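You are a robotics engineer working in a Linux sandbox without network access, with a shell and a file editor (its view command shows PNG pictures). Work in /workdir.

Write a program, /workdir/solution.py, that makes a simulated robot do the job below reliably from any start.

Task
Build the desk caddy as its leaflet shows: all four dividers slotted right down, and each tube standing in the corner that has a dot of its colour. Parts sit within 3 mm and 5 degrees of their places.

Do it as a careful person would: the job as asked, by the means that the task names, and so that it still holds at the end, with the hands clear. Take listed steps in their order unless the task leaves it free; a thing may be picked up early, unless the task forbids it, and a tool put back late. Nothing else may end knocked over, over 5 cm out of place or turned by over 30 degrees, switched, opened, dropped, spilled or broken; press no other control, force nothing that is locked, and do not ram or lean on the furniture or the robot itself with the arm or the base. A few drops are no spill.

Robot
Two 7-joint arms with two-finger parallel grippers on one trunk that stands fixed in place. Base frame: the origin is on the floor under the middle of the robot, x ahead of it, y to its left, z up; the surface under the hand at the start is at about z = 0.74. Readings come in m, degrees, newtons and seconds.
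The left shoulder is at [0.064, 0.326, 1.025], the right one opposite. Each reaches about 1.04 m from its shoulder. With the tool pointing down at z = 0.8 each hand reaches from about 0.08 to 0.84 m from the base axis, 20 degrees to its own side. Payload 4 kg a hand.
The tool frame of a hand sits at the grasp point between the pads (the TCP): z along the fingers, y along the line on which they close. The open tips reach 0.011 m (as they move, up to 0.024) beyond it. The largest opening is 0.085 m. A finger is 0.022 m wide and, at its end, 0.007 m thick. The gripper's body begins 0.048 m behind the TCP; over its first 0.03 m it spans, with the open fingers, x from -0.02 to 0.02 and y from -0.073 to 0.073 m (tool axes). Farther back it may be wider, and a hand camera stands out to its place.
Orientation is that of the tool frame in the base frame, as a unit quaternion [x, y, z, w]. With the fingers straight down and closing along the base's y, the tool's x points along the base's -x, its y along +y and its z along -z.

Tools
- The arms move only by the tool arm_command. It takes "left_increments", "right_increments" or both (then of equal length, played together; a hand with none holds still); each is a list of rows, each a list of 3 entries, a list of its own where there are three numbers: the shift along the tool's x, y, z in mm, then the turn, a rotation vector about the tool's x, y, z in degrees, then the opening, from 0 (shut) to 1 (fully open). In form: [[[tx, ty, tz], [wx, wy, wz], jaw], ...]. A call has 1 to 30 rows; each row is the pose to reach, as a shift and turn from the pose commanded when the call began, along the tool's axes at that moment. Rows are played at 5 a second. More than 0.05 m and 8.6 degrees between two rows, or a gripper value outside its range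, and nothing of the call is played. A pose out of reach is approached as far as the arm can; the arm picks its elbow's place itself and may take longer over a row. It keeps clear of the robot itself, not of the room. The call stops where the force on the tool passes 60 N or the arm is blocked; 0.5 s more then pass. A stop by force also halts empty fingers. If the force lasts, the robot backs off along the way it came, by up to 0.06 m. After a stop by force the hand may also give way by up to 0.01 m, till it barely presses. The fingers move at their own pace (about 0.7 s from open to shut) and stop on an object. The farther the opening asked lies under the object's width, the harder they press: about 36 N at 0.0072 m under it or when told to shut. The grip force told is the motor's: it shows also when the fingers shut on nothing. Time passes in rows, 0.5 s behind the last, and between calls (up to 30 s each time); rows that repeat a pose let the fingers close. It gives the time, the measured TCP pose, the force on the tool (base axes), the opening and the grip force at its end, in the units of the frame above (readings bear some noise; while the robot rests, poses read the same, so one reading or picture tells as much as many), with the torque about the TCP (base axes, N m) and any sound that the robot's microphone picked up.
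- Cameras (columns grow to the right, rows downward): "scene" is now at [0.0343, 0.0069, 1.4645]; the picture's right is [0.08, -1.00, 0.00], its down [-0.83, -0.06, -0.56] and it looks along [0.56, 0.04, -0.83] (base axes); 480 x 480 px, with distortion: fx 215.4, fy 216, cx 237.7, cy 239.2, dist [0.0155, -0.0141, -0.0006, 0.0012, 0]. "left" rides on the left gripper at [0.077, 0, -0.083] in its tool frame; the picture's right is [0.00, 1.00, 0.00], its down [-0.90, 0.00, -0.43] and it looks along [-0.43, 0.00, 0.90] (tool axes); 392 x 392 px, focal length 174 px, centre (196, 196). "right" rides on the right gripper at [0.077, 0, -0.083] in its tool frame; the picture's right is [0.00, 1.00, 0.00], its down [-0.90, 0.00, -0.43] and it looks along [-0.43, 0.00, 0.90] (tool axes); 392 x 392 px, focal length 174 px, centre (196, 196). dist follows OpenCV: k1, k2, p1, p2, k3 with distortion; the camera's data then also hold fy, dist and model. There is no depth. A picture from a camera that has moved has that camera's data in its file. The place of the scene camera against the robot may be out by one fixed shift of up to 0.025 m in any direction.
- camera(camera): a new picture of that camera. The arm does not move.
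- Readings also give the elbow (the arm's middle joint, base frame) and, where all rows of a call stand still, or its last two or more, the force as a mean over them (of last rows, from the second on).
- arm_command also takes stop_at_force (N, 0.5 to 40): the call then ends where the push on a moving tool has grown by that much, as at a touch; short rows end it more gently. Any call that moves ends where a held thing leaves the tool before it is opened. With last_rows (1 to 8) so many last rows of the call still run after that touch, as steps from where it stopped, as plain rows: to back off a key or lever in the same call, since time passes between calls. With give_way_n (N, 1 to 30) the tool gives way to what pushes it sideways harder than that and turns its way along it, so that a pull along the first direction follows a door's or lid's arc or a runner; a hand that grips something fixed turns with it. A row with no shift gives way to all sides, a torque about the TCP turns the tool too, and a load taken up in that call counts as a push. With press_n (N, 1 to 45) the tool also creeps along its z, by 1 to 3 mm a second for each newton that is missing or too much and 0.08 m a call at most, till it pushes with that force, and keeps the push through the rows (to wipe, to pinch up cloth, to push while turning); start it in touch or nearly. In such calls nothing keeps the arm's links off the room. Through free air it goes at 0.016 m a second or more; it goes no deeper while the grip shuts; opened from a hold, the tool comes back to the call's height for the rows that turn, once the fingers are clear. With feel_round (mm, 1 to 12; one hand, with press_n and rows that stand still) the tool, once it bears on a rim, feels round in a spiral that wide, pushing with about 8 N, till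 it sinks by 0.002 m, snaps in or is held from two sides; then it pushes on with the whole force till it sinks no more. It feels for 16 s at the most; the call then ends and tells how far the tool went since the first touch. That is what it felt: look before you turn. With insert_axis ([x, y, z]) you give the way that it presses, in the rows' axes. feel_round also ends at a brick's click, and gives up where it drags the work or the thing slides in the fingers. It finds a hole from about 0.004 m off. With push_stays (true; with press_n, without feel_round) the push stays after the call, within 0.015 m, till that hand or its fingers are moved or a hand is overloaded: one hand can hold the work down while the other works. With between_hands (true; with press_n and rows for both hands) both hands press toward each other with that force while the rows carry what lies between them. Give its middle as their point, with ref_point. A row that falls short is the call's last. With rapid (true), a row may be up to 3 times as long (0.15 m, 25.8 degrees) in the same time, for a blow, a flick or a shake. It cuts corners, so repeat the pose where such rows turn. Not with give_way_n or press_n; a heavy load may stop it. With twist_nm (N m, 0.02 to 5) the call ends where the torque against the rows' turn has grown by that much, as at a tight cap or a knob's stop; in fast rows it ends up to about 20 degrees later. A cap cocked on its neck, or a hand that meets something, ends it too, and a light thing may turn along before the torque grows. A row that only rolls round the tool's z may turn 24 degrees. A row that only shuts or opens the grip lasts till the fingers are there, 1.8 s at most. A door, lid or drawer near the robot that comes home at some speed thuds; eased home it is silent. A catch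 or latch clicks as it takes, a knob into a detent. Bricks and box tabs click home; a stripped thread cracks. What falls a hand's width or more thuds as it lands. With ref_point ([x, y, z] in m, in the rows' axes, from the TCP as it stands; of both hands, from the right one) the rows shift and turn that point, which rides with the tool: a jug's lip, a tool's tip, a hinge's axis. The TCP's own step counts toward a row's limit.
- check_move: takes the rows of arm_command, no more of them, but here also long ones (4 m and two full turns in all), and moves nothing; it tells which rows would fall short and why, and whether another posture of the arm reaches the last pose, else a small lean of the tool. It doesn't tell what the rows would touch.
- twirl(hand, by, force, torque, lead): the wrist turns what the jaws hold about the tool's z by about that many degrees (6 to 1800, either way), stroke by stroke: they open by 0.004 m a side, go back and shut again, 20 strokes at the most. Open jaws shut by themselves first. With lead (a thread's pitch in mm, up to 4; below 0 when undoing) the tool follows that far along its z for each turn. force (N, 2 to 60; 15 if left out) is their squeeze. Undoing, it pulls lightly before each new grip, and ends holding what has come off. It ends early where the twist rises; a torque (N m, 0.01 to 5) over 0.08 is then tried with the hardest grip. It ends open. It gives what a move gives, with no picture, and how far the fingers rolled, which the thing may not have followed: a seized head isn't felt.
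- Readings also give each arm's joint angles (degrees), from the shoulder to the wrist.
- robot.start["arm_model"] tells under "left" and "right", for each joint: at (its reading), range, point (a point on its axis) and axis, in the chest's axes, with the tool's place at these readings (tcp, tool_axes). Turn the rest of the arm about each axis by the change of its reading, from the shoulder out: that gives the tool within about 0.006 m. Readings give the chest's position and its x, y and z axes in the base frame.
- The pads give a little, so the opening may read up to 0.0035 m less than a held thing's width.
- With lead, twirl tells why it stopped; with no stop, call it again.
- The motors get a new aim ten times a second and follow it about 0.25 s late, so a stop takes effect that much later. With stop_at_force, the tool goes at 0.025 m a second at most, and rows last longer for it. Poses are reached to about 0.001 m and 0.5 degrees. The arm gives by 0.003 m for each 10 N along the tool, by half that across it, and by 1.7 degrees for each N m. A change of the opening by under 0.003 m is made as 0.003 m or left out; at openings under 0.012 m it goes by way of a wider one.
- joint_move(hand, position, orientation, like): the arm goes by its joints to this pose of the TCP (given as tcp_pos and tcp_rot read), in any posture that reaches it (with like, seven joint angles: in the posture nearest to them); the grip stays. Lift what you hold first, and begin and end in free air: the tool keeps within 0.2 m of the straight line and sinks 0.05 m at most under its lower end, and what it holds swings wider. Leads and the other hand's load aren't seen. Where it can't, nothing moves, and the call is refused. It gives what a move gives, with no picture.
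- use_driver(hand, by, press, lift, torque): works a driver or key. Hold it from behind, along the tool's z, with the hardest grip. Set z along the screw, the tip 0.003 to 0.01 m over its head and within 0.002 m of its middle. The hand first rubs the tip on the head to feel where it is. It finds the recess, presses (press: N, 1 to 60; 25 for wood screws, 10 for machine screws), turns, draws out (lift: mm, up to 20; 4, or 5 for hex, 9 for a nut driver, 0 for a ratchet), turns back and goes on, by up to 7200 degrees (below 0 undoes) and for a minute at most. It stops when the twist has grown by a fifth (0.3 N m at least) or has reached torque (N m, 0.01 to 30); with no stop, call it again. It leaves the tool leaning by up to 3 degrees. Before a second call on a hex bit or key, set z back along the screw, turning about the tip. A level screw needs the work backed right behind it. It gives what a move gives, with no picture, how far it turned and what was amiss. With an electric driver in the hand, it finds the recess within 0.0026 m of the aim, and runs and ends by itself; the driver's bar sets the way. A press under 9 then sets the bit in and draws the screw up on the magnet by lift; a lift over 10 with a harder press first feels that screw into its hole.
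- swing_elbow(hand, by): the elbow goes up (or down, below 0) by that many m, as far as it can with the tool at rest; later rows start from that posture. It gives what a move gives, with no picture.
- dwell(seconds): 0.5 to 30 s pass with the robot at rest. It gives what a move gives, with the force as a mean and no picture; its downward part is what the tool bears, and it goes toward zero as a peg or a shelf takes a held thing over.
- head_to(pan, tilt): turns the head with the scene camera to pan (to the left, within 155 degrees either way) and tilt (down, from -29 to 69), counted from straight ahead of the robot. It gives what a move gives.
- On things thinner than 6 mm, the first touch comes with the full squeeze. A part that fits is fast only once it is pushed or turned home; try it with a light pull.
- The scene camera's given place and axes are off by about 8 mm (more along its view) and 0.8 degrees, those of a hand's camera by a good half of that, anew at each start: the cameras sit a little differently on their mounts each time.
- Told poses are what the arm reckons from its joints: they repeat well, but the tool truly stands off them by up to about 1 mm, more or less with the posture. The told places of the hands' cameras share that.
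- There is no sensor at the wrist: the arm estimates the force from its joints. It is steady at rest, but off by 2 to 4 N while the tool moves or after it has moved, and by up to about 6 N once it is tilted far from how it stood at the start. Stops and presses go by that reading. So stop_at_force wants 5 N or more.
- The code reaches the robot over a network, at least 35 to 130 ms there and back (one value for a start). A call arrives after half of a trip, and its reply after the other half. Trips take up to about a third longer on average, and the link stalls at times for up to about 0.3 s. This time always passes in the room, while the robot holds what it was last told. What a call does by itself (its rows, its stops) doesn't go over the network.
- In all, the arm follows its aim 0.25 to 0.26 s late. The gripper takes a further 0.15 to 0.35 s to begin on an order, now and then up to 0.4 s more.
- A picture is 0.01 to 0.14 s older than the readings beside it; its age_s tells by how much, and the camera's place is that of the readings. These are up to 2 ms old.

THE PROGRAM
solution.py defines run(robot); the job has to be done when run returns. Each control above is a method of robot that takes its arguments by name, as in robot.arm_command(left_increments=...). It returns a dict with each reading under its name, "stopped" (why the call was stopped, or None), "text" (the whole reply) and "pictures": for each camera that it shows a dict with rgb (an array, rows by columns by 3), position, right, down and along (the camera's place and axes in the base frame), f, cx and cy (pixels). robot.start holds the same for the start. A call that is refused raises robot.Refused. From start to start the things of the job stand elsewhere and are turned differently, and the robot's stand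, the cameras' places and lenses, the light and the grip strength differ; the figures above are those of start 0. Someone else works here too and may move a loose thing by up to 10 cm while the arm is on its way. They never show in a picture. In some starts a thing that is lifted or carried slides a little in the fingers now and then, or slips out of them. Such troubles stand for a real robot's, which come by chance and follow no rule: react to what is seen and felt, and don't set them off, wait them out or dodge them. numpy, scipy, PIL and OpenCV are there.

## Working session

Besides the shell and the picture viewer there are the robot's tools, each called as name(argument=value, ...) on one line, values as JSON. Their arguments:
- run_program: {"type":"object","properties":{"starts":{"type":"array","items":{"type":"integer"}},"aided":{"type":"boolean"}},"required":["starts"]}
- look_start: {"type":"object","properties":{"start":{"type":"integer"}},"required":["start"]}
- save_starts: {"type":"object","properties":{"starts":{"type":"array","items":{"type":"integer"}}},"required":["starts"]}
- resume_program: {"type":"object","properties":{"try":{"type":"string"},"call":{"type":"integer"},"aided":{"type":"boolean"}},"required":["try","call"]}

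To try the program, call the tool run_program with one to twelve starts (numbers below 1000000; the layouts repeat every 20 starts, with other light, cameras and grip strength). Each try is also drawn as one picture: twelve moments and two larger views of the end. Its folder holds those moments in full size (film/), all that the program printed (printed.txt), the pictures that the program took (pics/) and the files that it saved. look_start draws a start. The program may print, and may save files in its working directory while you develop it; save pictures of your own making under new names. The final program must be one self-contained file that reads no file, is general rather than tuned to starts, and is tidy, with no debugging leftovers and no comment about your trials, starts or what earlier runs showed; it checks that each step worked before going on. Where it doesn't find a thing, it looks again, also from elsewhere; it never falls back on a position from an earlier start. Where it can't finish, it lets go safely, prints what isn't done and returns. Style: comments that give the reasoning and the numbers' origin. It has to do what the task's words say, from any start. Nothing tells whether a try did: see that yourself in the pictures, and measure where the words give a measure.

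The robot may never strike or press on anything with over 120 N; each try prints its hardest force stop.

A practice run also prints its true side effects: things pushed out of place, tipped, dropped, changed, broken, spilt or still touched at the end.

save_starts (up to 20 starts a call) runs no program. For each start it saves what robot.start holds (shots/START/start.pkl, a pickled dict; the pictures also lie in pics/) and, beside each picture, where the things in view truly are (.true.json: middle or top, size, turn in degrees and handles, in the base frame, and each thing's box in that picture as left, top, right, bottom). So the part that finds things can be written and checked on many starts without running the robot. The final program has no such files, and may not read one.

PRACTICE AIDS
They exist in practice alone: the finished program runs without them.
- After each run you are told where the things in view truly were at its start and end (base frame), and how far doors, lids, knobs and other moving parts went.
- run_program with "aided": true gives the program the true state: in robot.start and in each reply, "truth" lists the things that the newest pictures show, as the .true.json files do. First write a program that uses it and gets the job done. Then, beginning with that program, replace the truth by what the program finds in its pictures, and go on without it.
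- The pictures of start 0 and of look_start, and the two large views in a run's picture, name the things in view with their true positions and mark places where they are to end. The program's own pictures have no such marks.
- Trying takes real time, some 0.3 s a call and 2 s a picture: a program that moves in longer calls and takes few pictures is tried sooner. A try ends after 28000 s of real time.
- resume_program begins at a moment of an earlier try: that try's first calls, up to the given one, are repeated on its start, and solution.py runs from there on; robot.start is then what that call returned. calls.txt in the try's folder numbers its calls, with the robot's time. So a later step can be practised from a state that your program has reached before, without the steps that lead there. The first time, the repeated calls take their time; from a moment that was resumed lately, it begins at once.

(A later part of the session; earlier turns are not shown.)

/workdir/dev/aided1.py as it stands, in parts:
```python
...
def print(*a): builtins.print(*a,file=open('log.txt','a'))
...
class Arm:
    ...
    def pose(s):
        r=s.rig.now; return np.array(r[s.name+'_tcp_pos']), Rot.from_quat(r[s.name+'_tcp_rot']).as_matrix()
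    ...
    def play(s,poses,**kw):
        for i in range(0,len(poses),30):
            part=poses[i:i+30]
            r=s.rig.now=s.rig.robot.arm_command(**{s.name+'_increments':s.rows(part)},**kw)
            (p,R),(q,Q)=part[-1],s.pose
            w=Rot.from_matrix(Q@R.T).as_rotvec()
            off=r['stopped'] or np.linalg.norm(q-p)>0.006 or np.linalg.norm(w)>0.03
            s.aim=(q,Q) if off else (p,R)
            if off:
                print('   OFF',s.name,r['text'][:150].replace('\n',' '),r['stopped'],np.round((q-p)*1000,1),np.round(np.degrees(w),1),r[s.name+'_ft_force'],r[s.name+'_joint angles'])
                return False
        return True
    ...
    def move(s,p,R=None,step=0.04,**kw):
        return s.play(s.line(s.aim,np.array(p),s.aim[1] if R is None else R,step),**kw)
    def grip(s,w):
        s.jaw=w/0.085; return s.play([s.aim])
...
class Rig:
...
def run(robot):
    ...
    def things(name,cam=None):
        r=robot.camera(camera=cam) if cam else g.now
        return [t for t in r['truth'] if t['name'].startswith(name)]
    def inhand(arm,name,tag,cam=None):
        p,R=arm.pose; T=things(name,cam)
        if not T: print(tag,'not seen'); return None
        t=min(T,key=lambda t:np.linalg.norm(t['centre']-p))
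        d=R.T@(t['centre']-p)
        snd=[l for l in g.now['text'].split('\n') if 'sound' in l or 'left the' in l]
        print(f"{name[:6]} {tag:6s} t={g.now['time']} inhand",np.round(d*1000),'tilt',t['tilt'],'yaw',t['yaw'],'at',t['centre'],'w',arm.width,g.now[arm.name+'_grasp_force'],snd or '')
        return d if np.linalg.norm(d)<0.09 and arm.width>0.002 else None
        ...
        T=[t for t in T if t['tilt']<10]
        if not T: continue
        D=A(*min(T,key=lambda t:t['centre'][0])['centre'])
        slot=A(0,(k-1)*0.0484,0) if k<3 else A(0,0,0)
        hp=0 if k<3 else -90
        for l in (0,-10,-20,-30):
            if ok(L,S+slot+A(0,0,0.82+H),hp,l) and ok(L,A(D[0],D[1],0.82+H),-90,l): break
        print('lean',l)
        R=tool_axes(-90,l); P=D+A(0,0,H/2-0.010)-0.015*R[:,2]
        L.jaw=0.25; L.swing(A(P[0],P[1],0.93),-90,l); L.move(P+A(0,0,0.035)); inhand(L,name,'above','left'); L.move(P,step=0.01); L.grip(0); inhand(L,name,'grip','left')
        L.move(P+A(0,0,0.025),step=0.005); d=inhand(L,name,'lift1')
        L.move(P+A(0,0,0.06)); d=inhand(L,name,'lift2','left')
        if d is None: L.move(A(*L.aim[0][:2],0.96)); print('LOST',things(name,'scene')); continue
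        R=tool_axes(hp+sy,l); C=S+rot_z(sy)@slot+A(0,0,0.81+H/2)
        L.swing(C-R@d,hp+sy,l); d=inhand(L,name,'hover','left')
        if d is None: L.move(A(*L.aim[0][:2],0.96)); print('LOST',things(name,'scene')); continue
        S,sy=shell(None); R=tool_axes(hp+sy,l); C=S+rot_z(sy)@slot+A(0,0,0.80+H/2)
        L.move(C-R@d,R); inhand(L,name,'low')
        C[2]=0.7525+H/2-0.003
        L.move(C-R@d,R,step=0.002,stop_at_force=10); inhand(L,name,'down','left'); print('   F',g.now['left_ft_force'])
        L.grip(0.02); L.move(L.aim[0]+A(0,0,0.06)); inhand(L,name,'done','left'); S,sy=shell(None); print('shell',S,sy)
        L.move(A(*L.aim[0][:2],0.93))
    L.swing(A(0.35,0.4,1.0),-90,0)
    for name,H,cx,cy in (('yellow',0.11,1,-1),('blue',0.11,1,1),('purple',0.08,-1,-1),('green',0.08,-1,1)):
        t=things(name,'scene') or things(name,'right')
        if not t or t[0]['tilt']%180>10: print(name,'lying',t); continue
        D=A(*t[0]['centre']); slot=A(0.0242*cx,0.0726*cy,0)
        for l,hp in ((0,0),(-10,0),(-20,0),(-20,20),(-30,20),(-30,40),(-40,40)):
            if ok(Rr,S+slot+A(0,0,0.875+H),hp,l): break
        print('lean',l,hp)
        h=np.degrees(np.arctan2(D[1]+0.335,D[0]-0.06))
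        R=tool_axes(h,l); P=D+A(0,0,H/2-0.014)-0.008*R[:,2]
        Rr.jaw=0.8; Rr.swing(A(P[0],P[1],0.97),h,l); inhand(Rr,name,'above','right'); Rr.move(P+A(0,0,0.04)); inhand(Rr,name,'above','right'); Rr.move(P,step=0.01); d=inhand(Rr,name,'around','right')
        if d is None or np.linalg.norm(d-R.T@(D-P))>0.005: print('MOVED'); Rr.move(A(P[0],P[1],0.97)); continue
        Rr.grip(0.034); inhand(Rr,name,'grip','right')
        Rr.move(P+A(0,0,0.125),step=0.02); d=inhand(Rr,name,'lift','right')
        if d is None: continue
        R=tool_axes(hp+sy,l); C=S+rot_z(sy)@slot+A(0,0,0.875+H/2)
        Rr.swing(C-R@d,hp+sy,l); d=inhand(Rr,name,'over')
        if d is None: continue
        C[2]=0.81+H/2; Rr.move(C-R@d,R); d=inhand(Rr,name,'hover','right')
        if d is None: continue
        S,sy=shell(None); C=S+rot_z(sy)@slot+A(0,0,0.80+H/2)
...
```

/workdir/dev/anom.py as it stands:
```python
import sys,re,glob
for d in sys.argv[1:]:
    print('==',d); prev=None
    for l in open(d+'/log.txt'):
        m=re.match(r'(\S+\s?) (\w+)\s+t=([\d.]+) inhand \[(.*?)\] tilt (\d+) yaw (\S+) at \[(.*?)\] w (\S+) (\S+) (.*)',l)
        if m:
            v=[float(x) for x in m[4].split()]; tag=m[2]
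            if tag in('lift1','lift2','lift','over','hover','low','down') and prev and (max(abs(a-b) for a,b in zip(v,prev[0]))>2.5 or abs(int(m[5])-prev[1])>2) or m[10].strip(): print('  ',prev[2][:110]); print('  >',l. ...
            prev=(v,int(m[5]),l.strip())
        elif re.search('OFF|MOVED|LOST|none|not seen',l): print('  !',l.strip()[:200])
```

```bash
cd /workdir/runs; python3 ../dev/anom.py $(ls -d */ | tail -10)
```

```text
== 007_start0/
  ! OFF right time: 179.5 left_tcp_pos: [0.3499, 0.399, 1.0008] left_tcp_rot: [0.707, -0.707, -0.001, -0.001] left_ft_force: [-0.6, 0.8, 0.0] left_ft_torque: [-0.1, stopped in row 9 (right hand): the forc
== 007_start1/
== 007_start2/
  ! OFF right time: 134.4 left_tcp_pos: [0.3506, 0.4004, 1.0002] left_tcp_rot: [-0.707, 0.708, -0.001, 0.003] left_ft_force: [1.1, 1.4, -0.5] left_ft_torque: [-0.2, stopped in row 9 (right hand): the forc
== 007_start3/
  ! OFF left time: 62.8 left_tcp_pos: [0.4555, 0.1447, 0.8394] left_tcp_rot: [1.0, -0.002, 0.007, 0.002] left_ft_force: [-0.6, 0.3, 0.9] left_ft_torque: [-0.06, -0 stopped in row 7 (left hand): the force 
  ! OFF left time: 103.6 left_tcp_pos: [0.4349, 0.0865, 0.9088] left_tcp_rot: [-0.651, 0.759, 0.003, -0.004] left_ft_force: [-1.5, 0.6, -1.4] left_ft_torque: [-0.0 stopped in row 8 (left hand): the force 
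  ! OFF right time: 170.1 left_tcp_pos: [0.3511, 0.3992, 1.0008] left_tcp_rot: [-0.706, 0.708, 0.003, 0.001] left_ft_force: [-0.3, 0.8, 0.3] left_ft_torque: [-0.07, stopped in row 7 (right hand): the forc
== 007_start4/
  ! OFF left time: 27.0 left_tcp_pos: [0.4552, -0.1046, 0.8576] left_tcp_rot: [1.0, 0.0, 0.001, 0.002] left_ft_force: [-1.6, 0.7, 0.7] left_ft_torque: [-0.26, -0.1 stopped in row 13 (left hand): the held 
   short lift2  t=23.6 inhand [-1.  1. 26.] tilt 0 yaw -90.0 at [0.343, 0.204, 0.829] w 0.0032 24.2
  > short hover  t=27.0 inhand [ -8. -19.  65.] tilt 33 yaw -7.0 at [0.447, -0.086, 0.793] w 0.0 23.6 ['stopped in row 13 (left hand): the held thing left the tool; the commanded pose is now the measured one']
  ! LOST [{'name': 'short divider', 'centre': [0.462, 0.204, 0.769], 'size': [0.092, 0.003, 0.041], 'yaw': -90.0, 'tilt': 0, 'foot_top_z': [0.749, 0.79]}, {'name': 'short divider', 'centre': [0.402, 0.204
  ! OFF left time: 89.4 left_tcp_pos: [0.4533, -0.0554, 0.8942] left_tcp_rot: [-0.707, 0.708, -0.002, -0.001] left_ft_force: [-0.7, -0.1, 3.5] left_ft_torque: [0.0 stopped in row 17 (left hand): the force
== 007_start5/
  ! OFF right time: 127.8 left_tcp_pos: [0.3498, 0.3996, 1.0002] left_tcp_rot: [-0.706, 0.708, -0.001, -0.004] left_ft_force: [-0.6, -0.4, 0.6] left_ft_torque: [-0. stopped in row 10 (right hand): the for
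   blue hover  t=124.3 inhand [-9.  0. 49.] tilt 1 yaw 147.0 at [0.528, 0.161, 0.866] w 0.0399 14.7
  > blue down   t=127.8 inhand [-2.  0. 49.] tilt 10 yaw 145.0 at [0.534, 0.163, 0.845] w 0.0399 15.0
== 007_start6/
== 007_start7/
  ! OFF left time: 26.7 left_tcp_pos: [0.43, 0.1016, 0.8547] left_tcp_rot: [0.867, -0.499, -0.001, 0.0] left_ft_force: [0.1, -0.4, 0.2] left_ft_torque: [-0.12, 0.0 stopped in row 5 (left hand): the held t
   short lift2  t=25.1 inhand [-0.  0. 25.] tilt 0 yaw -90.0 at [0.393, 0.204, 0.83] w 0.0032 33.6
  > short hover  t=26.7 inhand [-65.  -7.  92.] tilt 90 yaw -88.0 at [0.403, 0.161, 0.763] w 0.0 28.4 ['stopped in row 5 (left hand): the held thing left the tool; the commanded pose is now the measured one']
  ! LOST [{'name': 'short divider', 'centre': [0.512, 0.204, 0.769], 'size': [0.092, 0.003, 0.041], 'yaw': -90.0, 'tilt': 0, 'foot_top_z': [0.749, 0.79]}, {'name': 'short divider', 'centre': [0.452, 0.204
  ! OFF left time: 39.8 left_tcp_pos: [0.5017, -0.0556, 0.8548] left_tcp_rot: [1.0, -0.002, -0.002, 0.0] left_ft_force: [2.1, 1.4, -0.7] left_ft_torque: [-0.21, 0. stopped in row 12 (left hand): the held 
   short lift2  t=36.5 inhand [-0.  0. 25.] tilt 0 yaw -90.0 at [0.452, 0.204, 0.83] w 0.0032 33.4
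  > short hover  t=39.8 inhand [ -5. -18.  62.] tilt 33 yaw -6.0 at [0.497, -0.038, 0.793] w 0.0 30.6 ['stopped in row 12 (left hand): the held thing left the tool; the commanded pose is now the measured one']
  ! LOST [{'name': 'short divider', 'centre': [0.512, 0.204, 0.769], 'size': [0.092, 0.003, 0.041], 'yaw': -90.0, 'tilt': 0, 'foot_top_z': [0.749, 0.79]}, {'name': 'short divider', 'centre': [0.497, -0.03
   short lift1  t=50.2 inhand [-0.  0. 26.] tilt 0 yaw -90.0 at [0.512, 0.204, 0.795] w 0.0032 34.1
  > short lift2  t=51.0 inhand [ 3. 24. 96.] tilt 110 yaw -93.0 at [0.488, 0.201, 0.759] w 0.0 16.0
  ! OFF left time: 51.7 left_tcp_pos: [0.5119, 0.2042, 0.8669] left_tcp_rot: [0.708, -0.707, 0.0, -0.001] left_ft_force: [-0.5, 0.6, -1.0] left_ft_torque: [0.08, - stopped in row 1 (left hand): the held t
  ! LOST [{'name': 'short divider', 'centre': [0.488, 0.201, 0.759], 'size': [0.092, 0.003, 0.041], 'yaw': -93.0, 'tilt': 110, 'foot_top_z': [0.749, 0.768]}, {'name': 'short divider', 'centre': [0.497, -0
  ! OFF left time: 66.0 left_tcp_pos: [0.5023, -0.0561, 0.8943] left_tcp_rot: [0.708, -0.707, 0.0, -0.001] left_ft_force: [1.2, 1.1, 1.8] left_ft_torque: [-0.12, 0 stopped in row 16 (left hand): the force
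  ! OFF right time: 127.8 left_tcp_pos: [0.3505, 0.4005, 0.9995] left_tcp_rot: [-0.707, 0.707, 0.001, -0.001] left_ft_force: [1.0, 1.3, -0.4] left_ft_torque: [-0.36 stopped in row 3 (right hand): the held
   purple lift   t=126.5 inhand [ 1.  0. 35.] tilt 0 yaw -46.0 at [0.421, -0.234, 0.914] w 0.038 16.4
  > purple over   t=127.8 inhand [-28.  53. 161.] tilt 0 yaw -64.0 at [0.449, -0.183, 0.789] w 0.0329 0.1 ['stopped in row 3 (right hand): the held thing left the tool; the commanded pose is now the measured one']
== 007_start8/
== 007_start9/
```

```bash
cd /workdir/runs; for s in 0 1 2 3 4 5 6 7 8 9; do echo "s$s: $(grep -E '^(yellow|blue|purple|green) (grip|hover|down) ' 007_start$s/log.txt | awk '{printf "%s%s %s/%s ", ($2=="grip"? "| "$1" ":""), "", $(NF-1), $NF}')  div $(grep -m1 'short lift1' 007_start$s/log.txt | awk '{print $NF}')"; done; sed -n '12,26p' 007_start3/log.txt | cut -c1-130; echo; grep -E 'lift|hover|over' 007_start7/log.txt | cut -c1-110; grep -E 'lift|hover|over' 007_start4/log.txt | cut -c1-110
```

```text
s0: | blue  0.0389/17.1  0.0389/20.7  0.0389/20.4 | purple  0.0389/19.1  0.0389/18.5  0.0389/18.8 | green  0.0391/20.9  0.0391/20.5  0.0391/21.0   div 31.6
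s1: | yellow  0.0388/20.8  0.0388/21.4  0.0388/22.1 | blue  0.038/21.3  0.038/21.4  0.038/21.8 | purple  0.0384/20.4  0.0384/20.4  0.0384/21.0 | green  0.0384/20.7  0.0384/20.6  0.0384/20.6   div 39.3
s2: | blue  0.0381/20.4  0.0384/13.2  0.0384/15.8 | purple  0.0392/16.6  0.0392/16.8  0.0392/16.6   div 23.9
s3: | yellow  0.0381/23.3  0.0381/19.3  0.0381/19.2 | blue  0.0377/15.3  0.0377/16.1  0.0377/16.0 | purple  0.0389/21.1  0.0389/20.8  0.0389/21.1 | green  0.0392/21.8  0.0392/21.7  0.0392/21.9   div 36.4
s4: | yellow  0.0385/20.5  0.0385/15.3  0.0385/15.4 | blue  0.0399/23.9  0.0399/24.1  0.0399/24.3 | purple  0.0374/20.0  0.0374/14.5  0.0374/14.0 | green  0.0392/22.1  0.0392/17.2  0.0392/16.8   div 24.6
s5: | blue  0.0399/17.0  0.0399/14.7  0.0399/15.0 | purple  0.0396/13.1  0.0396/14.5  0.0396/13.5 | green  0.0396/14.5  0.0396/14.5  0.0399/14.2   div 21.7
s6: | yellow  0.0384/20.7  0.0384/15.0  0.0384/14.7 | blue  0.0388/22.8  0.0391/17.1  0.0391/16.7 | purple  0.0391/21.6  0.0391/17.4  0.0391/17.5   div 23.8
s7: | yellow  0.0384/27.2  0.038/19.3  0.038/18.8 | blue  0.038/22.0  0.038/16.0  0.038/16.0 | purple  0.038/16.3   div 33.4
s8: | yellow  0.0381/22.2  0.0381/17.3  0.0381/16.7 | blue  0.0373/21.1  0.0373/16.0  0.0373/15.5 | purple  0.0389/24.8  0.0392/18.2  0.0392/18.4 | green  0.0392/24.4  0.0392/18.6  0.0392/19.2   div 25.9
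s9: | blue  0.04/17.5  0.04/17.8  0.04/17.9 | purple  0.04/17.3  0.04/16.5  0.04/17.1 | green  0.0395/17.3  0.0395/16.4  0.0395/16.8   div 27.8
short done   t=45.8 inhand [ 0. -0. 82.] tilt 0 yaw 0.0 at [0.453, 0.097, 0.773] w 0.02 0.2 
shell [0.453 0.145 0.   ] 0.0
lean 0
short above  t=51.0 inhand [ 0.  1. 60.] tilt 0 yaw -90.0 at [0.402, 0.404, 0.769] w 0.02 0.0 
short grip   t=54.0 inhand [-0. -0. 24.] tilt 0 yaw -90.0 at [0.403, 0.404, 0.77] w 0.0037 36.5 
short lift1  t=55.9 inhand [ 0. -0. 25.] tilt 0 yaw -90.0 at [0.404, 0.404, 0.795] w 0.0033 36.2 
short lift2  t=56.7 inhand [ 0.  0. 25.] tilt 0 yaw -90.0 at [0.402, 0.404, 0.83] w 0.0033 36.3 
short hover  t=59.9 inhand [-1.  0. 25.] tilt 0 yaw 0.0 at [0.453, 0.145, 0.83] w 0.0033 35.7 
short low    t=60.7 inhand [ 0.  0. 25.] tilt 0 yaw 0.0 at [0.455, 0.145, 0.821] w 0.0033 36.8 
   OFF left time: 62.8 left_tcp_pos: [0.4555, 0.1447, 0.8394] left_tcp_rot: [1.0, -0.002, 0.007, 0.002] left_ft_force: [-0.6, 0.3,
short down   t=62.8 inhand [ 0. -0. 24.] tilt 1 yaw 0.0 at [0.456, 0.145, 0.815] w 0.0033 36.5 
   F [-0.6, 0.3, 0.9]
short done   t=65.0 inhand [  1.   1. 102.] tilt 25 yaw 0.0 at [0.456, 0.145, 0.797] w 0.02 0.0 
shell [0.453 0.145 0.   ] 0.0
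lean 0

short lift1  t=24.2 inhand [-0. -0. 25.] tilt 0 yaw -90.0 at [0.393, 0.204, 0.794] w 0.0032 33.4 
short lift2  t=25.1 inhand [-0.  0. 25.] tilt 0 yaw -90.0 at [0.393, 0.204, 0.83] w 0.0032 33.6 
short hover  t=26.7 inhand [-65.  -7.  92.] tilt 90 yaw -88.0 at [0.403, 0.161, 0.763] w 0.0 28.4 ['stopped in
short lift1  t=35.8 inhand [-0.  0. 24.] tilt 0 yaw -90.0 at [0.452, 0.204, 0.795] w 0.0032 33.6 
short lift2  t=36.5 inhand [-0.  0. 25.] tilt 0 yaw -90.0 at [0.452, 0.204, 0.83] w 0.0032 33.4 
short hover  t=39.8 inhand [ -5. -18.  62.] tilt 33 yaw -6.0 at [0.497, -0.038, 0.793] w 0.0 30.6 ['stopped in
short lift1  t=50.2 inhand [-0.  0. 26.] tilt 0 yaw -90.0 at [0.512, 0.204, 0.795] w 0.0032 34.1 
short lift2  t=51.0 inhand [ 3. 24. 96.] tilt 110 yaw -93.0 at [0.488, 0.201, 0.759] w 0.0 16.0 
long lift1  t=58.4 inhand [-0.  0. 61.] tilt 0 yaw -90.0 at [0.585, 0.204, 0.831] w 0.0032 32.9 
long lift2  t=59.2 inhand [ 0. -0. 61.] tilt 0 yaw -90.0 at [0.585, 0.204, 0.865] w 0.0032 32.4 
long hover  t=61.3 inhand [ 0.  0. 61.] tilt 0 yaw -90.0 at [0.501, -0.056, 0.865] w 0.0032 33.1 
yellow lift   t=82.6 inhand [-0. -1. 49.] tilt 0 yaw -5.0 at [0.618, -0.375, 0.929] w 0.0384 20.3 
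yellow over   t=84.7 inhand [ 0. -0. 50.] tilt 1 yaw -9.0 at [0.526, -0.129, 0.93] w 0.038 18.3 
yellow hover  t=85.7 inhand [-0.  0. 50.] tilt 1 yaw -9.0 at [0.526, -0.129, 0.866] w 0.038 19.3 
blue lift   t=104.3 inhand [ 0.  0. 50.] tilt 0 yaw -90.0 at [0.572, -0.246, 0.929] w 0.038 17.2 
blue over   t=106.4 inhand [ 0.  1. 50.] tilt 0 yaw -102.0 at [0.526, 0.016, 0.93] w 0.038 16.1 
blue hover  t=107.4 inhand [-0.  0. 50.] tilt 0 yaw -102.0 at [0.526, 0.017, 0.866] w 0.038 16.0 
purple lift   t=126.5 inhand [ 1.  0. 35.] tilt 0 yaw -46.0 at [0.421, -0.234, 0.914] w 0.038 16.4 
purple over   t=127.8 inhand [-28.  53. 161.] tilt 0 yaw -64.0 at [0.449, -0.183, 0.789] w 0.0329 0.1 ['stoppe
short lift1  t=22.9 inhand [-1.  0. 26.] tilt 0 yaw -90.0 at [0.343, 0.204, 0.794] w 0.0032 24.6 
short lift2  t=23.6 inhand [-1.  1. 26.] tilt 0 yaw -90.0 at [0.343, 0.204, 0.829] w 0.0032 24.2 
short hover  t=27.0 inhand [ -8. -19.  65.] tilt 33 yaw -7.0 at [0.447, -0.086, 0.793] w 0.0 23.6 ['stopped in
short lift1  t=36.9 inhand [ 0.  0. 25.] tilt 0 yaw -90.0 at [0.402, 0.204, 0.795] w 0.0032 24.9 
short lift2  t=37.6 inhand [ 0.  0. 25.] tilt 0 yaw -90.0 at [0.402, 0.204, 0.83] w 0.0032 25.1 
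short hover  t=40.6 inhand [-1.  1. 25.] tilt 1 yaw 0.0 at [0.451, -0.056, 0.83] w 0.0032 24.4 
short lift1  t=59.3 inhand [ 0.  0. 26.] tilt 0 yaw -90.0 at [0.462, 0.204, 0.794] w 0.0032 24.6 
short lift2  t=60.0 inhand [ 1.  0. 26.] tilt 0 yaw -90.0 at [0.462, 0.203, 0.829] w 0.0032 24.1 
short hover  t=63.2 inhand [-1.  1. 25.] tilt 0 yaw 0.0 at [0.45, -0.008, 0.831] w 0.0032 24.8 
long lift1  t=81.9 inhand [ 0. -0. 62.] tilt 0 yaw -90.0 at [0.535, 0.204, 0.83] w 0.0032 23.9 
long lift2  t=82.7 inhand [-1. -0. 61.] tilt 0 yaw -90.0 at [0.535, 0.205, 0.866] w 0.0032 23.7 
long hover  t=84.7 inhand [-0.  0. 61.] tilt 0 yaw -90.0 at [0.452, -0.055, 0.865] w 0.0032 23.3 
yellow lift   t=105.4 inhand [ 0. -0. 50.] tilt 0 yaw -152.0 at [0.555, -0.377, 0.928] w 0.0385 15.5 
yellow over   t=107.6 inhand [-0. -0. 50.] tilt 1 yaw -143.0 at [0.475, -0.127, 0.93] w 0.0385 15.4 
yellow hover  t=108.5 inhand [-1. -0. 50.] tilt 1 yaw -143.0 at [0.476, -0.127, 0.865] w 0.0385 15.3 
blue lift   t=126.4 inhand [ 0. -0. 49.] tilt 0 yaw -105.0 at [0.52, -0.23, 0.929] w 0.0399 24.4 
blue over   t=128.4 inhand [ 0.  0. 49.] tilt 0 yaw -118.0 at [0.476, 0.017, 0.929] w 0.0399 24.6 
blue hover  t=129.3 inhand [-0.  0. 49.] tilt 0 yaw -118.0 at [0.475, 0.017, 0.865] w 0.0399 24.1 
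purple lift   t=148.2 inhand [ 1. -0. 34.] tilt 0 yaw 59.0 at [0.416, -0.273, 0.914] w 0.0374 14.2 
purple over   t=149.8 inhand [ 0. -0. 35.] tilt 0 yaw 42.0 at [0.426, -0.127, 0.915] w 0.0374 14.4 
purple hover  t=150.7 inhand [ 1.  0. 35.] tilt 0 yaw 42.0 at [0.428, -0.128, 0.85] w 0.0374 14.5 
green lift   t=171.5 inhand [-1.  0. 35.] tilt 1 yaw -21.0 at [0.405, -0.428, 0.914] w 0.0392 16.9 
green over   t=174.7 inhand [-1. -0. 34.] tilt 1 yaw -6.0 at [0.427, 0.018, 0.916] w 0.0392 16.7 
green hover  t=175.7 inhand [-0. -0. 34.] tilt 1 yaw -6.0 at [0.428, 0.017, 0.85] w 0.0392 17.2 
```

```bash
cd /workdir; python3 - <<'EOF'
s=open('dev/aided1.py').read()
s=s.replace("P=D+A(0,0,H/2-0.010)-0.015*R[:,2]","P=D+A(0,0,H/2-(0.0135 if k<3 else 0.03))-0.015*R[:,2]")
s=s.replace("P=D+A(0,0,H/2-0.014)-0.008*R[:,2]","P=D+A(0,0,H/2-(0.018 if H<0.1 else 0.04))-0.008*R[:,2]")
s=s.replace("Rr.grip(0.034);","Rr.grip(0.047); Rr.grip(0.038);")
s=s.replace("L.move(C-R@d,R); inhand(L,name,'low')","L.move(C-R@d,R); L.move(L.aim[0]+C-R@d-L.pose[0],R); inhand(L,name,'low')")
s=s.replace("r['text'][:150].replace('\\n',' '),","")
s=s.replace("print('LOST',things(name,'scene'))","print('LOST',[(t['centre'],t['yaw'],t['tilt']) for t in things(name,'scene')])")
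open('solution.py','w').write(s); open('dev/aided1.py','w').write(s)
EOF
```

```text
(no output)
```

run_program(starts=[7,4,27,24,12,13,14,17], aided=true)

```text
start 7: the program ran to its end; ended at 150 s after 138 calls; force stops 0; side effects: none; picture: runs/008_start7/film.png
truly, at the start (base frame, m): short divider middle [0.512, 0.204, 0.769], turned -90.0 degrees; short divider middle [0.452, 0.204, 0.769], turned -90.0 degrees; short divider middle [0.392, 0.204, 0.769], turned -90.0 degrees; long handle divider middle [0.585, 0.204, 0.805], turned -90.0 degrees; blue paper tube middle [0.572, -0.246, 0.804], turned -90.0 degrees; yellow paper tube middle [0.618, -0.376, 0.804], turned -5.0 degrees; green paper tube middle [0.49, -0.5, 0.761], turned 5.0 degrees; purple paper tube middle [0.421, -0.234, 0.789], turned -46.0 degrees; caddy shell middle [0.502, -0.056, 0.772], turned -90.0 degrees; desk caddy project board middle [0.462, -0.056, 0.752], turned -90.0 degrees
truly, at the end (base frame, m): short divider middle [0.489, -0.004, 0.779], turned 13.0 degrees; short divider middle [0.477, 0.0, 0.78], turned -29.0 degrees; short divider middle [0.372, 0.203, 0.759], turned -90.0 degrees; long handle divider middle [0.441, -0.045, 0.803], turned -74.0 degrees; blue paper tube middle [0.533, 0.01, 0.814], turned -77.0 degrees; yellow paper tube middle [0.365, -0.196, 0.769], turned -86.0 degrees; green paper tube middle [0.49, -0.5, 0.761], turned 5.0 degrees; purple paper tube middle [0.457, -0.128, 0.793], turned -82.0 degrees; cardboard base middle [0.568, 0.431, 0.745], turned 83.0 degrees; caddy shell middle [0.489, -0.059, 0.772], turned -96.0 degrees; desk caddy project board middle [0.462, -0.056, 0.752], turned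 -90.0 degrees

start 4: the program ran to its end; ended at 199 s after 173 calls; force stops 0; side effects: none; picture: runs/008_start4/film.png
truly, at the start (base frame, m): short divider middle [0.462, 0.204, 0.769], turned -90.0 degrees; short divider middle [0.402, 0.204, 0.769], turned -90.0 degrees; short divider middle [0.342, 0.204, 0.769], turned -90.0 degrees; long handle divider middle [0.535, 0.204, 0.805], turned -90.0 degrees; blue paper tube middle [0.52, -0.23, 0.804], turned -105.0 degrees; yellow paper tube middle [0.555, -0.377, 0.804], turned -152.0 degrees; green paper tube middle [0.405, -0.428, 0.789], turned -21.0 degrees; purple paper tube middle [0.415, -0.273, 0.789], turned 60.0 degrees; caddy shell middle [0.452, -0.056, 0.772], turned -90.0 degrees; desk caddy project board middle [0.412, -0.056, 0.752], turned -90.0 degrees; desk caddy leaflet middle [0.727, -0.118, 0.873], turned -92.0 degrees; cardboard base middle [0.57, 0.44, 0.745], turned 76.0 degrees
truly, at the end (base frame, m): short divider middle [0.455, -0.012, 0.773], turned 0.0 degrees; short divider middle [0.455, -0.061, 0.773], turned 0.0 degrees; short divider middle [0.455, -0.109, 0.773], turned 0.0 degrees; long handle divider middle [0.455, -0.06, 0.809], turned -90.0 degrees; blue paper tube middle [0.478, 0.013, 0.808], turned -118.0 degrees; yellow paper tube middle [0.477, -0.182, 0.802], turned 142.0 degrees; green paper tube middle [0.432, 0.012, 0.793], turned -6.0 degrees; purple paper tube middle [0.431, -0.133, 0.793], turned 50.0 degrees; cardboard base middle [0.57, 0.44, 0.745], turned 76.0 degrees; caddy shell middle [0.455, -0.06, 0.772], turned -90.0 degrees; desk caddy project board middle [0.412, -0.056, 0.752], turned -90.0 degrees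; desk caddy leaflet middle [0.727, -0.118, 0.873], turned -92.0 degrees

start 27: the program ran to its end; ended at 190 s after 152 calls; force stops 0; side effects: none; picture: runs/008_start27/film.png
truly, at the start (base frame, m): short divider middle [0.512, 0.204, 0.769], turned -90.0 degrees; short divider middle [0.452, 0.204, 0.769], turned -90.0 degrees; short divider middle [0.392, 0.204, 0.769], turned -90.0 degrees; long handle divider middle [0.585, 0.204, 0.805], turned -90.0 degrees; blue paper tube middle [0.572, -0.246, 0.804], turned -90.0 degrees; yellow paper tube middle [0.618, -0.376, 0.804], turned -5.0 degrees; green paper tube middle [0.49, -0.5, 0.761], turned 5.0 degrees; purple paper tube middle [0.421, -0.234, 0.789], turned -46.0 degrees; caddy shell middle [0.502, -0.056, 0.772], turned -90.0 degrees; desk caddy project board middle [0.462, -0.056, 0.752], turned -90.0 degrees; desk caddy leaflet middle [0.791, -0.037, 0.873], turned -91.0 degrees
truly, at the end (base frame, m): short divider middle [0.501, -0.009, 0.773], turned 0.0 degrees; short divider middle [0.501, -0.057, 0.773], turned 0.0 degrees; short divider middle [0.501, -0.106, 0.773], turned 0.0 degrees; long handle divider middle [0.501, -0.057, 0.809], turned -90.0 degrees; blue paper tube middle [0.525, 0.016, 0.808], turned -99.0 degrees; yellow paper tube middle [0.525, -0.128, 0.808], turned 0.0 degrees; green paper tube middle [0.49, -0.5, 0.761], turned 5.0 degrees; purple paper tube middle [0.475, -0.129, 0.793], turned -62.0 degrees; cardboard base middle [0.568, 0.431, 0.745], turned 83.0 degrees; caddy shell middle [0.501, -0.057, 0.772], turned -90.0 degrees; desk caddy project board middle [0.462, -0.056, 0.752], turned -90.0 degrees

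start 24: the program ran to its end; ended at 196 s after 163 calls; force stops 0; side effects: none; picture: runs/008_start24/film.png
truly, at the start (base frame, m): short divider middle [0.462, 0.204, 0.769], turned -90.0 degrees; short divider middle [0.402, 0.204, 0.769], turned -90.0 degrees; short divider middle [0.342, 0.204, 0.769], turned -90.0 degrees; long handle divider middle [0.535, 0.204, 0.805], turned -90.0 degrees; blue paper tube middle [0.52, -0.23, 0.804], turned -105.0 degrees; yellow paper tube middle [0.555, -0.377, 0.804], turned -152.0 degrees; green paper tube middle [0.405, -0.428, 0.789], turned -21.0 degrees; purple paper tube middle [0.415, -0.273, 0.789], turned 60.0 degrees; caddy shell middle [0.452, -0.056, 0.772], turned -90.0 degrees; desk caddy project board middle [0.412, -0.056, 0.752], turned -90.0 degrees; desk caddy leaflet middle [0.727, -0.118, 0.873], turned -92.0 degrees; cardboard base middle [0.57, 0.44, 0.745], turned 76.0 degrees
truly, at the end (base frame, m): short divider middle [0.452, -0.007, 0.773], turned 0.0 degrees; short divider middle [0.452, -0.055, 0.773], turned 0.0 degrees; short divider middle [0.453, -0.104, 0.773], turned 0.0 degrees; long handle divider middle [0.452, -0.055, 0.809], turned -90.0 degrees; blue paper tube middle [0.477, 0.019, 0.808], turned -118.0 degrees; yellow paper tube middle [0.476, -0.127, 0.808], turned -145.0 degrees; green paper tube middle [0.428, 0.019, 0.793], turned -7.0 degrees; purple paper tube middle [0.415, -0.273, 0.789], turned 52.0 degrees; cardboard base middle [0.57, 0.44, 0.745], turned 76.0 degrees; caddy shell middle [0.452, -0.055, 0.772], turned -90.0 degrees; desk caddy project board middle [0.412, -0.056, 0.752], turned -90.0 degrees; desk caddy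 leaflet middle [0.727, -0.118, 0.873], turned -92.0 degrees

start 12: the program ran to its end; ended at 176 s after 152 calls; force stops 0; side effects: none; picture: runs/008_start12/film.png
truly, at the start (base frame, m): short divider middle [0.612, 0.204, 0.769], turned -90.0 degrees; short divider middle [0.552, 0.204, 0.769], turned -90.0 degrees; short divider middle [0.492, 0.204, 0.769], turned -90.0 degrees; long handle divider middle [0.685, 0.204, 0.805], turned -90.0 degrees; blue paper tube middle [0.695, -0.204, 0.804], turned -180.0 degrees; yellow paper tube middle [0.715, -0.372, 0.804], turned -47.0 degrees; green paper tube middle [0.582, -0.404, 0.789], turned 77.0 degrees; purple paper tube middle [0.517, -0.281, 0.789], turned 58.0 degrees; caddy shell middle [0.602, -0.056, 0.772], turned -90.0 degrees; desk caddy project board middle [0.562, -0.056, 0.752], turned -90.0 degrees
truly, at the end (base frame, m): short divider middle [0.611, 0.174, 0.781], turned -77.0 degrees; short divider middle [0.601, -0.056, 0.773], turned 0.0 degrees; short divider middle [0.593, -0.09, 0.777], turned -17.0 degrees; long handle divider middle [0.603, -0.053, 0.831], turned -90.0 degrees; blue paper tube middle [0.625, 0.019, 0.809], turned 166.0 degrees; yellow paper tube middle [0.669, -0.25, 0.804], turned -46.0 degrees; green paper tube middle [0.578, 0.017, 0.831], turned 83.0 degrees; purple paper tube middle [0.58, -0.14, 0.813], turned 35.0 degrees; caddy shell middle [0.601, -0.055, 0.772], turned -90.0 degrees; desk caddy project board middle [0.562, -0.056, 0.752], turned -90.0 degrees

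start 13: the program ran to its end; ended at 215 s after 173 calls; force stops 0; side effects: none; picture: runs/008_start13/film.png
truly, at the start (base frame, m): short divider middle [0.562, 0.204, 0.769], turned -90.0 degrees; short divider middle [0.502, 0.204, 0.769], turned -90.0 degrees; short divider middle [0.442, 0.204, 0.769], turned -90.0 degrees; long handle divider middle [0.635, 0.204, 0.805], turned -90.0 degrees; blue paper tube middle [0.628, -0.279, 0.804], turned 119.0 degrees; yellow paper tube middle [0.611, -0.359, 0.804], turned 29.0 degrees; green paper tube middle [0.517, -0.411, 0.789], turned 86.0 degrees; purple paper tube middle [0.475, -0.197, 0.789], turned 154.0 degrees; caddy shell middle [0.552, -0.056, 0.772], turned -90.0 degrees; desk caddy project board middle [0.512, -0.056, 0.752], turned -90.0 degrees; desk caddy leaflet middle [0.838, -0.031, 0.873], turned -91.0 degrees
truly, at the end (base frame, m): short divider middle [0.555, -0.007, 0.773], turned 0.0 degrees; short divider middle [0.555, -0.055, 0.773], turned 0.0 degrees; short divider middle [0.555, -0.104, 0.773], turned 0.0 degrees; long handle divider middle [0.556, -0.055, 0.809], turned -90.0 degrees; blue paper tube middle [0.58, 0.016, 0.808], turned 113.0 degrees; yellow paper tube middle [0.58, -0.129, 0.808], turned 31.0 degrees; green paper tube middle [0.532, 0.017, 0.793], turned 96.0 degrees; purple paper tube middle [0.532, -0.128, 0.793], turned 135.0 degrees; cardboard base middle [0.647, 0.395, 0.745], turned 90.0 degrees; caddy shell middle [0.555, -0.055, 0.772], turned -90.0 degrees; desk caddy project board middle [0.512, -0.056, 0.752], turned -90.0 degrees

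start 14: the program ran to its end; ended at 200 s after 167 calls; force stops 0; side effects: none; picture: runs/008_start14/film.png
truly, at the start (base frame, m): short divider middle [0.512, 0.304, 0.769], turned -90.0 degrees; short divider middle [0.452, 0.304, 0.769], turned -90.0 degrees; short divider middle [0.392, 0.304, 0.769], turned -90.0 degrees; long handle divider middle [0.585, 0.304, 0.805], turned -90.0 degrees; blue paper tube middle [0.605, -0.118, 0.804], turned 146.0 degrees; yellow paper tube middle [0.58, -0.235, 0.804], turned -84.0 degrees; green paper tube middle [0.481, -0.286, 0.789], turned -55.0 degrees; purple paper tube middle [0.415, -0.189, 0.789], turned -6.0 degrees; caddy shell middle [0.502, 0.044, 0.772], turned -90.0 degrees; desk caddy project board middle [0.462, 0.044, 0.752], turned -90.0 degrees; desk caddy leaflet middle [0.76, 0.075, 0.873], turned -88.0 degrees; cardboard base middle [0.721, 0.525, 0.745], turned 102.0 degrees
truly, at the end (base frame, m): short divider middle [0.491, 0.192, 0.751], turned -48.0 degrees; short divider middle [0.502, 0.045, 0.773], turned 0.0 degrees; short divider middle [0.502, -0.003, 0.773], turned 0.0 degrees; long handle divider middle [0.502, 0.046, 0.809], turned -90.0 degrees; blue paper tube middle [0.525, 0.117, 0.808], turned 125.0 degrees; yellow paper tube middle [0.526, -0.027, 0.808], turned -95.0 degrees; green paper tube middle [0.478, 0.118, 0.793], turned -62.0 degrees; purple paper tube middle [0.477, -0.028, 0.793], turned -28.0 degrees; desk caddy project board middle [0.462, 0.044, 0.752], turned -90.0 degrees

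start 17: the program ran to its end; ended at 211 s after 173 calls; force stops 0; side effects: caddy yellow broken; picture: runs/008_start17/film.png
truly, at the start (base frame, m): short divider middle [0.612, 0.304, 0.769], turned -90.0 degrees; short divider middle [0.552, 0.304, 0.769], turned -90.0 degrees; short divider middle [0.492, 0.304, 0.769], turned -90.0 degrees; long handle divider middle [0.685, 0.304, 0.805], turned -90.0 degrees; blue paper tube middle [0.673, -0.164, 0.804], turned 105.0 degrees; yellow paper tube middle [0.726, -0.248, 0.804], turned -133.0 degrees; green paper tube middle [0.555, -0.332, 0.789], turned -71.0 degrees; purple paper tube middle [0.515, -0.191, 0.789], turned -134.0 degrees; desk caddy project board middle [0.562, 0.044, 0.752], turned -90.0 degrees; caddy shell middle [0.602, 0.044, 0.772], turned -90.0 degrees; desk caddy leaflet middle [0.89, 0.068, 0.873], turned -100.0 degrees
truly, at the end (base frame, m): short divider middle [0.606, 0.09, 0.773], turned 1.0 degrees; short divider middle [0.607, 0.042, 0.773], turned 1.0 degrees; short divider middle [0.608, -0.007, 0.773], turned 1.0 degrees; long handle divider middle [0.607, 0.042, 0.809], turned -89.0 degrees; blue paper tube middle [0.63, 0.115, 0.808], turned 90.0 degrees; yellow paper tube middle [0.595, -0.029, 0.811], turned -91.0 degrees; green paper tube middle [0.581, 0.115, 0.793], turned -75.0 degrees; purple paper tube middle [0.585, 0.052, 0.814], turned 170.0 degrees
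```

```bash
cd /workdir/runs; python3 ../dev/anom.py 008_*/; for d in 008_*; do echo "$d: $(grep -E '^(yellow|blue|purple|green) (grip|down) ' $d/log.txt | awk '{printf "%s%s %s/%s ", ($2=="grip"? "| "$1" ":""), "", $(NF-1), $NF}')  div $(grep -m1 'short lift1' $d/log.txt | awk '{print $NF}')"; done
```

```text
== 008_start12/
  ! OFF left stopped in row 12 (left hand): the held thing left the tool; the commanded pose is now the measured one [ 3.4  1.1 -0.6] [ 0.2 -0.1  0.5] [0.5, 0.3, 0.2] [42.9, 66.0, 19.0, 31.1, -17.2, 84.3,
   short lift2  t=24.2 inhand [ 0. -0. 21.] tilt 0 yaw -90.0 at [0.493, 0.204, 0.83] w 0.0033 37.5
  > short hover  t=27.5 inhand [-14. -11.  73.] tilt 88 yaw -10.0 at [0.591, -0.092, 0.778] w 0.0 33.8 ['stopped in row 12 (left hand): the held thing left the tool; the commanded pose is now the measured one']
  ! LOST [([0.612, 0.204, 0.769], -90.0, 0), ([0.552, 0.204, 0.769], -90.0, 0), ([0.591, -0.092, 0.778], -10.0, 88)]
  ! OFF left stopped in row 5 (left hand): the held thing left the tool; the commanded pose is now the measured one [  6.7 141.9  -0.8] [  0.    0.1 -59.9] [0.8, 0.9, 1.3] [25.5, 47.0, 11.6, 72.2, -9.5, 6
   short lift2  t=64.9 inhand [ 0.  0. 22.] tilt 0 yaw -90.0 at [0.612, 0.204, 0.829] w 0.0033 37.3
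  > short hover  t=66.4 inhand [-33. -22.  70.] tilt 0 yaw -77.0 at [0.611, 0.174, 0.781] w 0.0 33.6 ['stopped in row 5 (left hand): the held thing left the tool; the commanded pose is now the measured one']
  ! LOST [([0.611, 0.174, 0.781], -77.0, 0), ([0.602, -0.056, 0.773], 0.0, 0), ([0.593, -0.099, 0.778], -12.0, 85)]
  ! OFF left stopped in row 19 (left hand): the force on the tool changed by as much as was asked; the commanded pose now lies on the row's line, as far along as the tool got [ 0.6 -0.  24.9] [ 0.2  0.  -
  ! OFF right stopped in row 6 (right hand): the held thing left the tool; the commanded pose is now the measured one [ 16.1 -44.5   0.2] [-0.2 -0.2 -0.7] [-0.4, -1.7, -1.3] [8.1, 45.6, -16.7, 56.6, 12.4,
   yellow lift   t=106.5 inhand [ 0.  1. 24.] tilt 0 yaw -47.0 at [0.715, -0.372, 0.929] w 0.0403 7.8
  > yellow over   t=108.4 inhand [ 27.  78. 150.] tilt 0 yaw -47.0 at [0.669, -0.251, 0.804] w 0.0376 0.0 ['stopped in row 6 (right hand): the held thing left the tool; the commanded pose is now the measured one']
  ! OFF right stopped in row 9 (right hand): the force on the tool changed by as much as was asked; the commanded pose now lies on the row's line, as far along as the tool got [ 1.2 -0.3 41.6] [-0.1 -0.3 
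  ! OFF right stopped in row 10 (right hand): the force on the tool changed by as much as was asked; the commanded pose now lies on the row's line, as far along as the tool got [-0.  -0.3 40.9] [0.3 0.1 0
   green hover  t=165.3 inhand [ 1.  1. 28.] tilt 0 yaw 84.0 at [0.576, 0.017, 0.851] w 0.0413 11.0
  > green down   t=168.7 inhand [-0.  0. 28.] tilt 9 yaw 83.0 at [0.576, 0.017, 0.832] w 0.0413 11.7
== 008_start13/
== 008_start14/
  ! OFF left stopped in row 8 (left hand): the held thing left the tool; the commanded pose is now the measured one [ 4.  75.7 -0.4] [  0.    0.2 -31.6] [0.3, 0.3, -1.8] [36.9, 36.5, 26.6, 97.6, -20.0, 50
   short lift2  t=72.1 inhand [-0.  1. 21.] tilt 0 yaw -90.0 at [0.512, 0.305, 0.83] w 0.0032 17.2
  > short hover  t=74.2 inhand [-24. -11. 100.] tilt 90 yaw -48.0 at [0.491, 0.192, 0.751] w 0.0 16.9 ['stopped in row 8 (left hand): the held thing left the tool; the commanded pose is now the measured one']
  ! LOST [([0.491, 0.192, 0.751], -48.0, 90), ([0.503, 0.045, 0.773], 0.0, 0), ([0.503, -0.003, 0.773], 0.0, 0)]
   long lift1  t=83.3 inhand [-0.  0. 41.] tilt 0 yaw -90.0 at [0.585, 0.304, 0.83] w 0.0032 16.1
  > long lift2  t=84.0 inhand [ 0.  0. 48.] tilt 0 yaw -90.0 at [0.584, 0.304, 0.859] w 0.0029 16.0
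== 008_start17/
  ! OFF right stopped in row 7 (right hand): the force on the tool changed by as much as was asked; the commanded pose now lies on the row's line, as far along as the tool got [ 3.1 -1.4 44.1] [ 0.1 -0.2 
  ! OFF right stopped in row 20 (right hand): the force on the tool changed by as much as was asked; the commanded pose now lies on the row's line, as far along as the tool got [-0.4 -0.9 18.8] [-0.3  0.1
   purple over   t=174.0 inhand [-0. -1. 28.] tilt 0 yaw -152.0 at [0.581, -0.025, 0.913] w 0.0416 8.3
  > purple hover  t=175.7 inhand [-2. -0.  7.] tilt 1 yaw -153.0 at [0.581, -0.025, 0.874] w 0.0416 9.3
  ! OFF right None [ 3.8  1.3 22.5] [ 1.  -1.3 -0.2] [-4.2, -2.8, 31.7] [24.5, 49.0, -11.5, 65.2, 9.3, 65.1, -36.0]
  ! OFF right stopped in row 5 (right hand): the force on the tool changed by as much as was asked; the commanded pose now lies on the row's line, as far along as the tool got [ 4.2  1.5 58.2] [ 0.6 -1.1 
   purple hover  t=175.7 inhand [-2. -0.  7.] tilt 1 yaw -153.0 at [0.581, -0.025, 0.874] w 0.0416 9.3
  > purple down   t=178.2 inhand [-3.  0.  3.] tilt 1 yaw -153.0 at [0.585, -0.023, 0.867] w 0.0448 14.9
  ! OFF right stopped in row 24 (right hand): the force on the tool changed by as much as was asked; the commanded pose now lies on the row's line, as far along as the tool got [-0.4  2.5  8.8] [-0.2  0. 
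== 008_start24/
  ! OFF left stopped in row 27 (left hand): the force on the tool changed by as much as was asked; the commanded pose now lies on the row's line, as far along as the tool got [1.  0.9 4. ] [ 0.2  0.1 -0.1
  ! OFF left stopped in row 26 (left hand): the force on the tool changed by as much as was asked; the commanded pose now lies on the row's line, as far along as the tool got [-0.6 -0.4  3.9] [ 0.1 -0.1 -
  ! OFF right stopped in row 7 (right hand): the held thing left the tool; the commanded pose is now the measured one [-0.3 -0.2  0.2] [-0.1 -0.  -0.2] [0.2, -0.5, 0.1] [-4.5, 14.9, -16.6, 110.5, 5.2, 55.
   purple grip   t=166.6 inhand [ 0.  0. 30.] tilt 0 yaw 60.0 at [0.415, -0.273, 0.789] w 0.041 7.2
  > purple lift   t=168.8 inhand [  0.  -0. 155.] tilt 0 yaw 52.0 at [0.415, -0.273, 0.789] w 0.0382 0.0 ['stopped in row 7 (right hand): the held thing left the tool; the commanded pose is now the measured one']
== 008_start27/
== 008_start4/
  ! OFF right stopped in row 7 (right hand): the force on the tool changed by as much as was asked; the commanded pose now lies on the row's line, as far along as the tool got [ 0.1  1.  43.3] [ 0.1  0.2 
  ! OFF right stopped in row 25 (right hand): the force on the tool changed by as much as was asked; the commanded pose now lies on the row's line, as far along as the tool got [-1.  -0.4  2.7] [0.1 0.  0
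== 008_start7/
   short lift1  t=23.7 inhand [-1. -0. 21.] tilt 0 yaw -90.0 at [0.394, 0.204, 0.795] w 0.0032 33.5
  > short lift2  t=24.5 inhand [ 0.  1. 70.] tilt 7 yaw -89.0 at [0.392, 0.203, 0.781] w 0.0 25.6
  ! OFF left stopped in row 1 (left hand): the held thing left the tool; the commanded pose is now the measured one [   1.4   -1.  -105.3] [-0.2 -0.3  0.2] [0.9, 0.6, -1.3] [16.0, 23.0, -6.0, 119.4, 3.9, 
  ! LOST [([0.512, 0.204, 0.769], -90.0, 0), ([0.452, 0.204, 0.769], -90.0, 0), ([0.372, 0.203, 0.759], -90.0, 115)]
  ! OFF left stopped in row 12 (left hand): the held thing left the tool; the commanded pose is now the measured one [0.1 0.3 0.3] [0.3 0.  0.2] [0.5, 1.3, 0.0] [50.1, 48.1, 17.9, 70.9, -14.5, 63.4, -31.4
   short lift2  t=33.2 inhand [-0. -0. 21.] tilt 0 yaw -90.0 at [0.452, 0.204, 0.83] w 0.0032 33.8
  > short hover  t=36.2 inhand [-13. -47.  73.] tilt 81 yaw -22.0 at [0.489, -0.009, 0.779] w 0.0 31.0 ['stopped in row 12 (left hand): the held thing left the tool; the commanded pose is now the measured one']
  ! LOST [([0.512, 0.204, 0.769], -90.0, 0), ([0.489, -0.009, 0.779], -22.0, 81), ([0.372, 0.203, 0.759], -90.0, 115)]
  ! OFF left stopped in row 6 (left hand): the force on the tool changed by as much as was asked; the commanded pose now lies on the row's line, as far along as the tool got [ 0.1 -1.  48.1] [-0.2  0.5 -0
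  ! OFF left stopped in row 6 (left hand): the force on the tool changed by as much as was asked; the commanded pose now lies on the row's line, as far along as the tool got [ 0.7  0.  49.1] [ 0.4 -0.2  0
  ! OFF right None [ 5.3  0.7 15.6] [ 0.8 -0.3 -0.2] [4.6, -3.0, 22.7] [27.0, 45.3, -18.6, 67.5, 13.7, 68.6, -45.4]
   blue over   t=114.6 inhand [-0.  1. 23.] tilt 0 yaw -100.0 at [0.526, 0.017, 0.931] w 0.0412 13.8
  > blue hover  t=115.5 inhand [-6.  0. 22.] tilt 7 yaw -98.0 at [0.526, 0.018, 0.882] w 0.0416 15.5
  ! OFF right None [ -5.1   0.2 -15.3] [-0.6 -0.1  0.5] [0.6, -0.8, 1.5] [28.1, 47.8, -17.4, 70.7, 14.9, 64.0, -46.4]
  ! OFF right stopped in row 11 (right hand): the force on the tool changed by as much as was asked; the commanded pose now lies on the row's line, as far along as the tool got [-2.7 -0.5 21.3] [-0.7  0.1
   blue hover  t=115.5 inhand [-6.  0. 22.] tilt 7 yaw -98.0 at [0.526, 0.018, 0.882] w 0.0416 15.5
  > blue down   t=120.0 inhand [-29.   0.  13.] tilt 39 yaw -98.0 at [0.5, 0.016, 0.836] w 0.0405 11.1
008_start12: | yellow  0.0403/7.8 | blue  0.0416/15.0  0.0416/14.6 | purple  0.0413/11.9  0.0409/11.8 | green  0.0413/11.5  0.0413/11.7   div 37.6
008_start13: | yellow  0.0416/12.4  0.0416/12.5 | blue  0.0412/12.2  0.0412/12.0 | purple  0.0404/8.0  0.0404/7.9 | green  0.0412/12.4  0.0412/12.4   div 29.3
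008_start14: | yellow  0.0415/9.3  0.0415/8.5 | blue  0.0415/9.3  0.0415/9.8 | purple  0.0415/9.5  0.0415/10.3 | green  0.0415/10.2  0.0415/10.3   div 16.6
008_start17: | yellow  0.0416/8.5  0.0416/8.3 | blue  0.0416/8.1  0.0416/8.5 | purple  0.0416/8.0  0.0448/14.9 | green  0.0408/5.3  0.0408/5.7   div 22.8
008_start24: | yellow  0.0418/9.7  0.0418/9.2 | blue  0.0418/9.1  0.0418/9.0 | purple  0.041/7.2 | green  0.0418/7.4  0.0418/7.6   div 20.2
008_start27: | yellow  0.0414/13.0  0.0414/12.6 | blue  0.0414/12.3  0.041/11.9 | purple  0.0414/12.9  0.0414/13.1   div 30.4
008_start4: | yellow  0.0416/14.7  0.0413/13.6 | blue  0.0416/14.0  0.0416/13.7 | purple  0.0409/11.1  0.0409/11.1 | green  0.0413/13.8  0.0413/14.8   div 24.9
008_start7: | yellow  0.0416/13.6  0.0416/13.9 | blue  0.0412/14.5  0.0405/11.1 | purple  0.0416/13.7  0.0405/11.8   div 33.5
```

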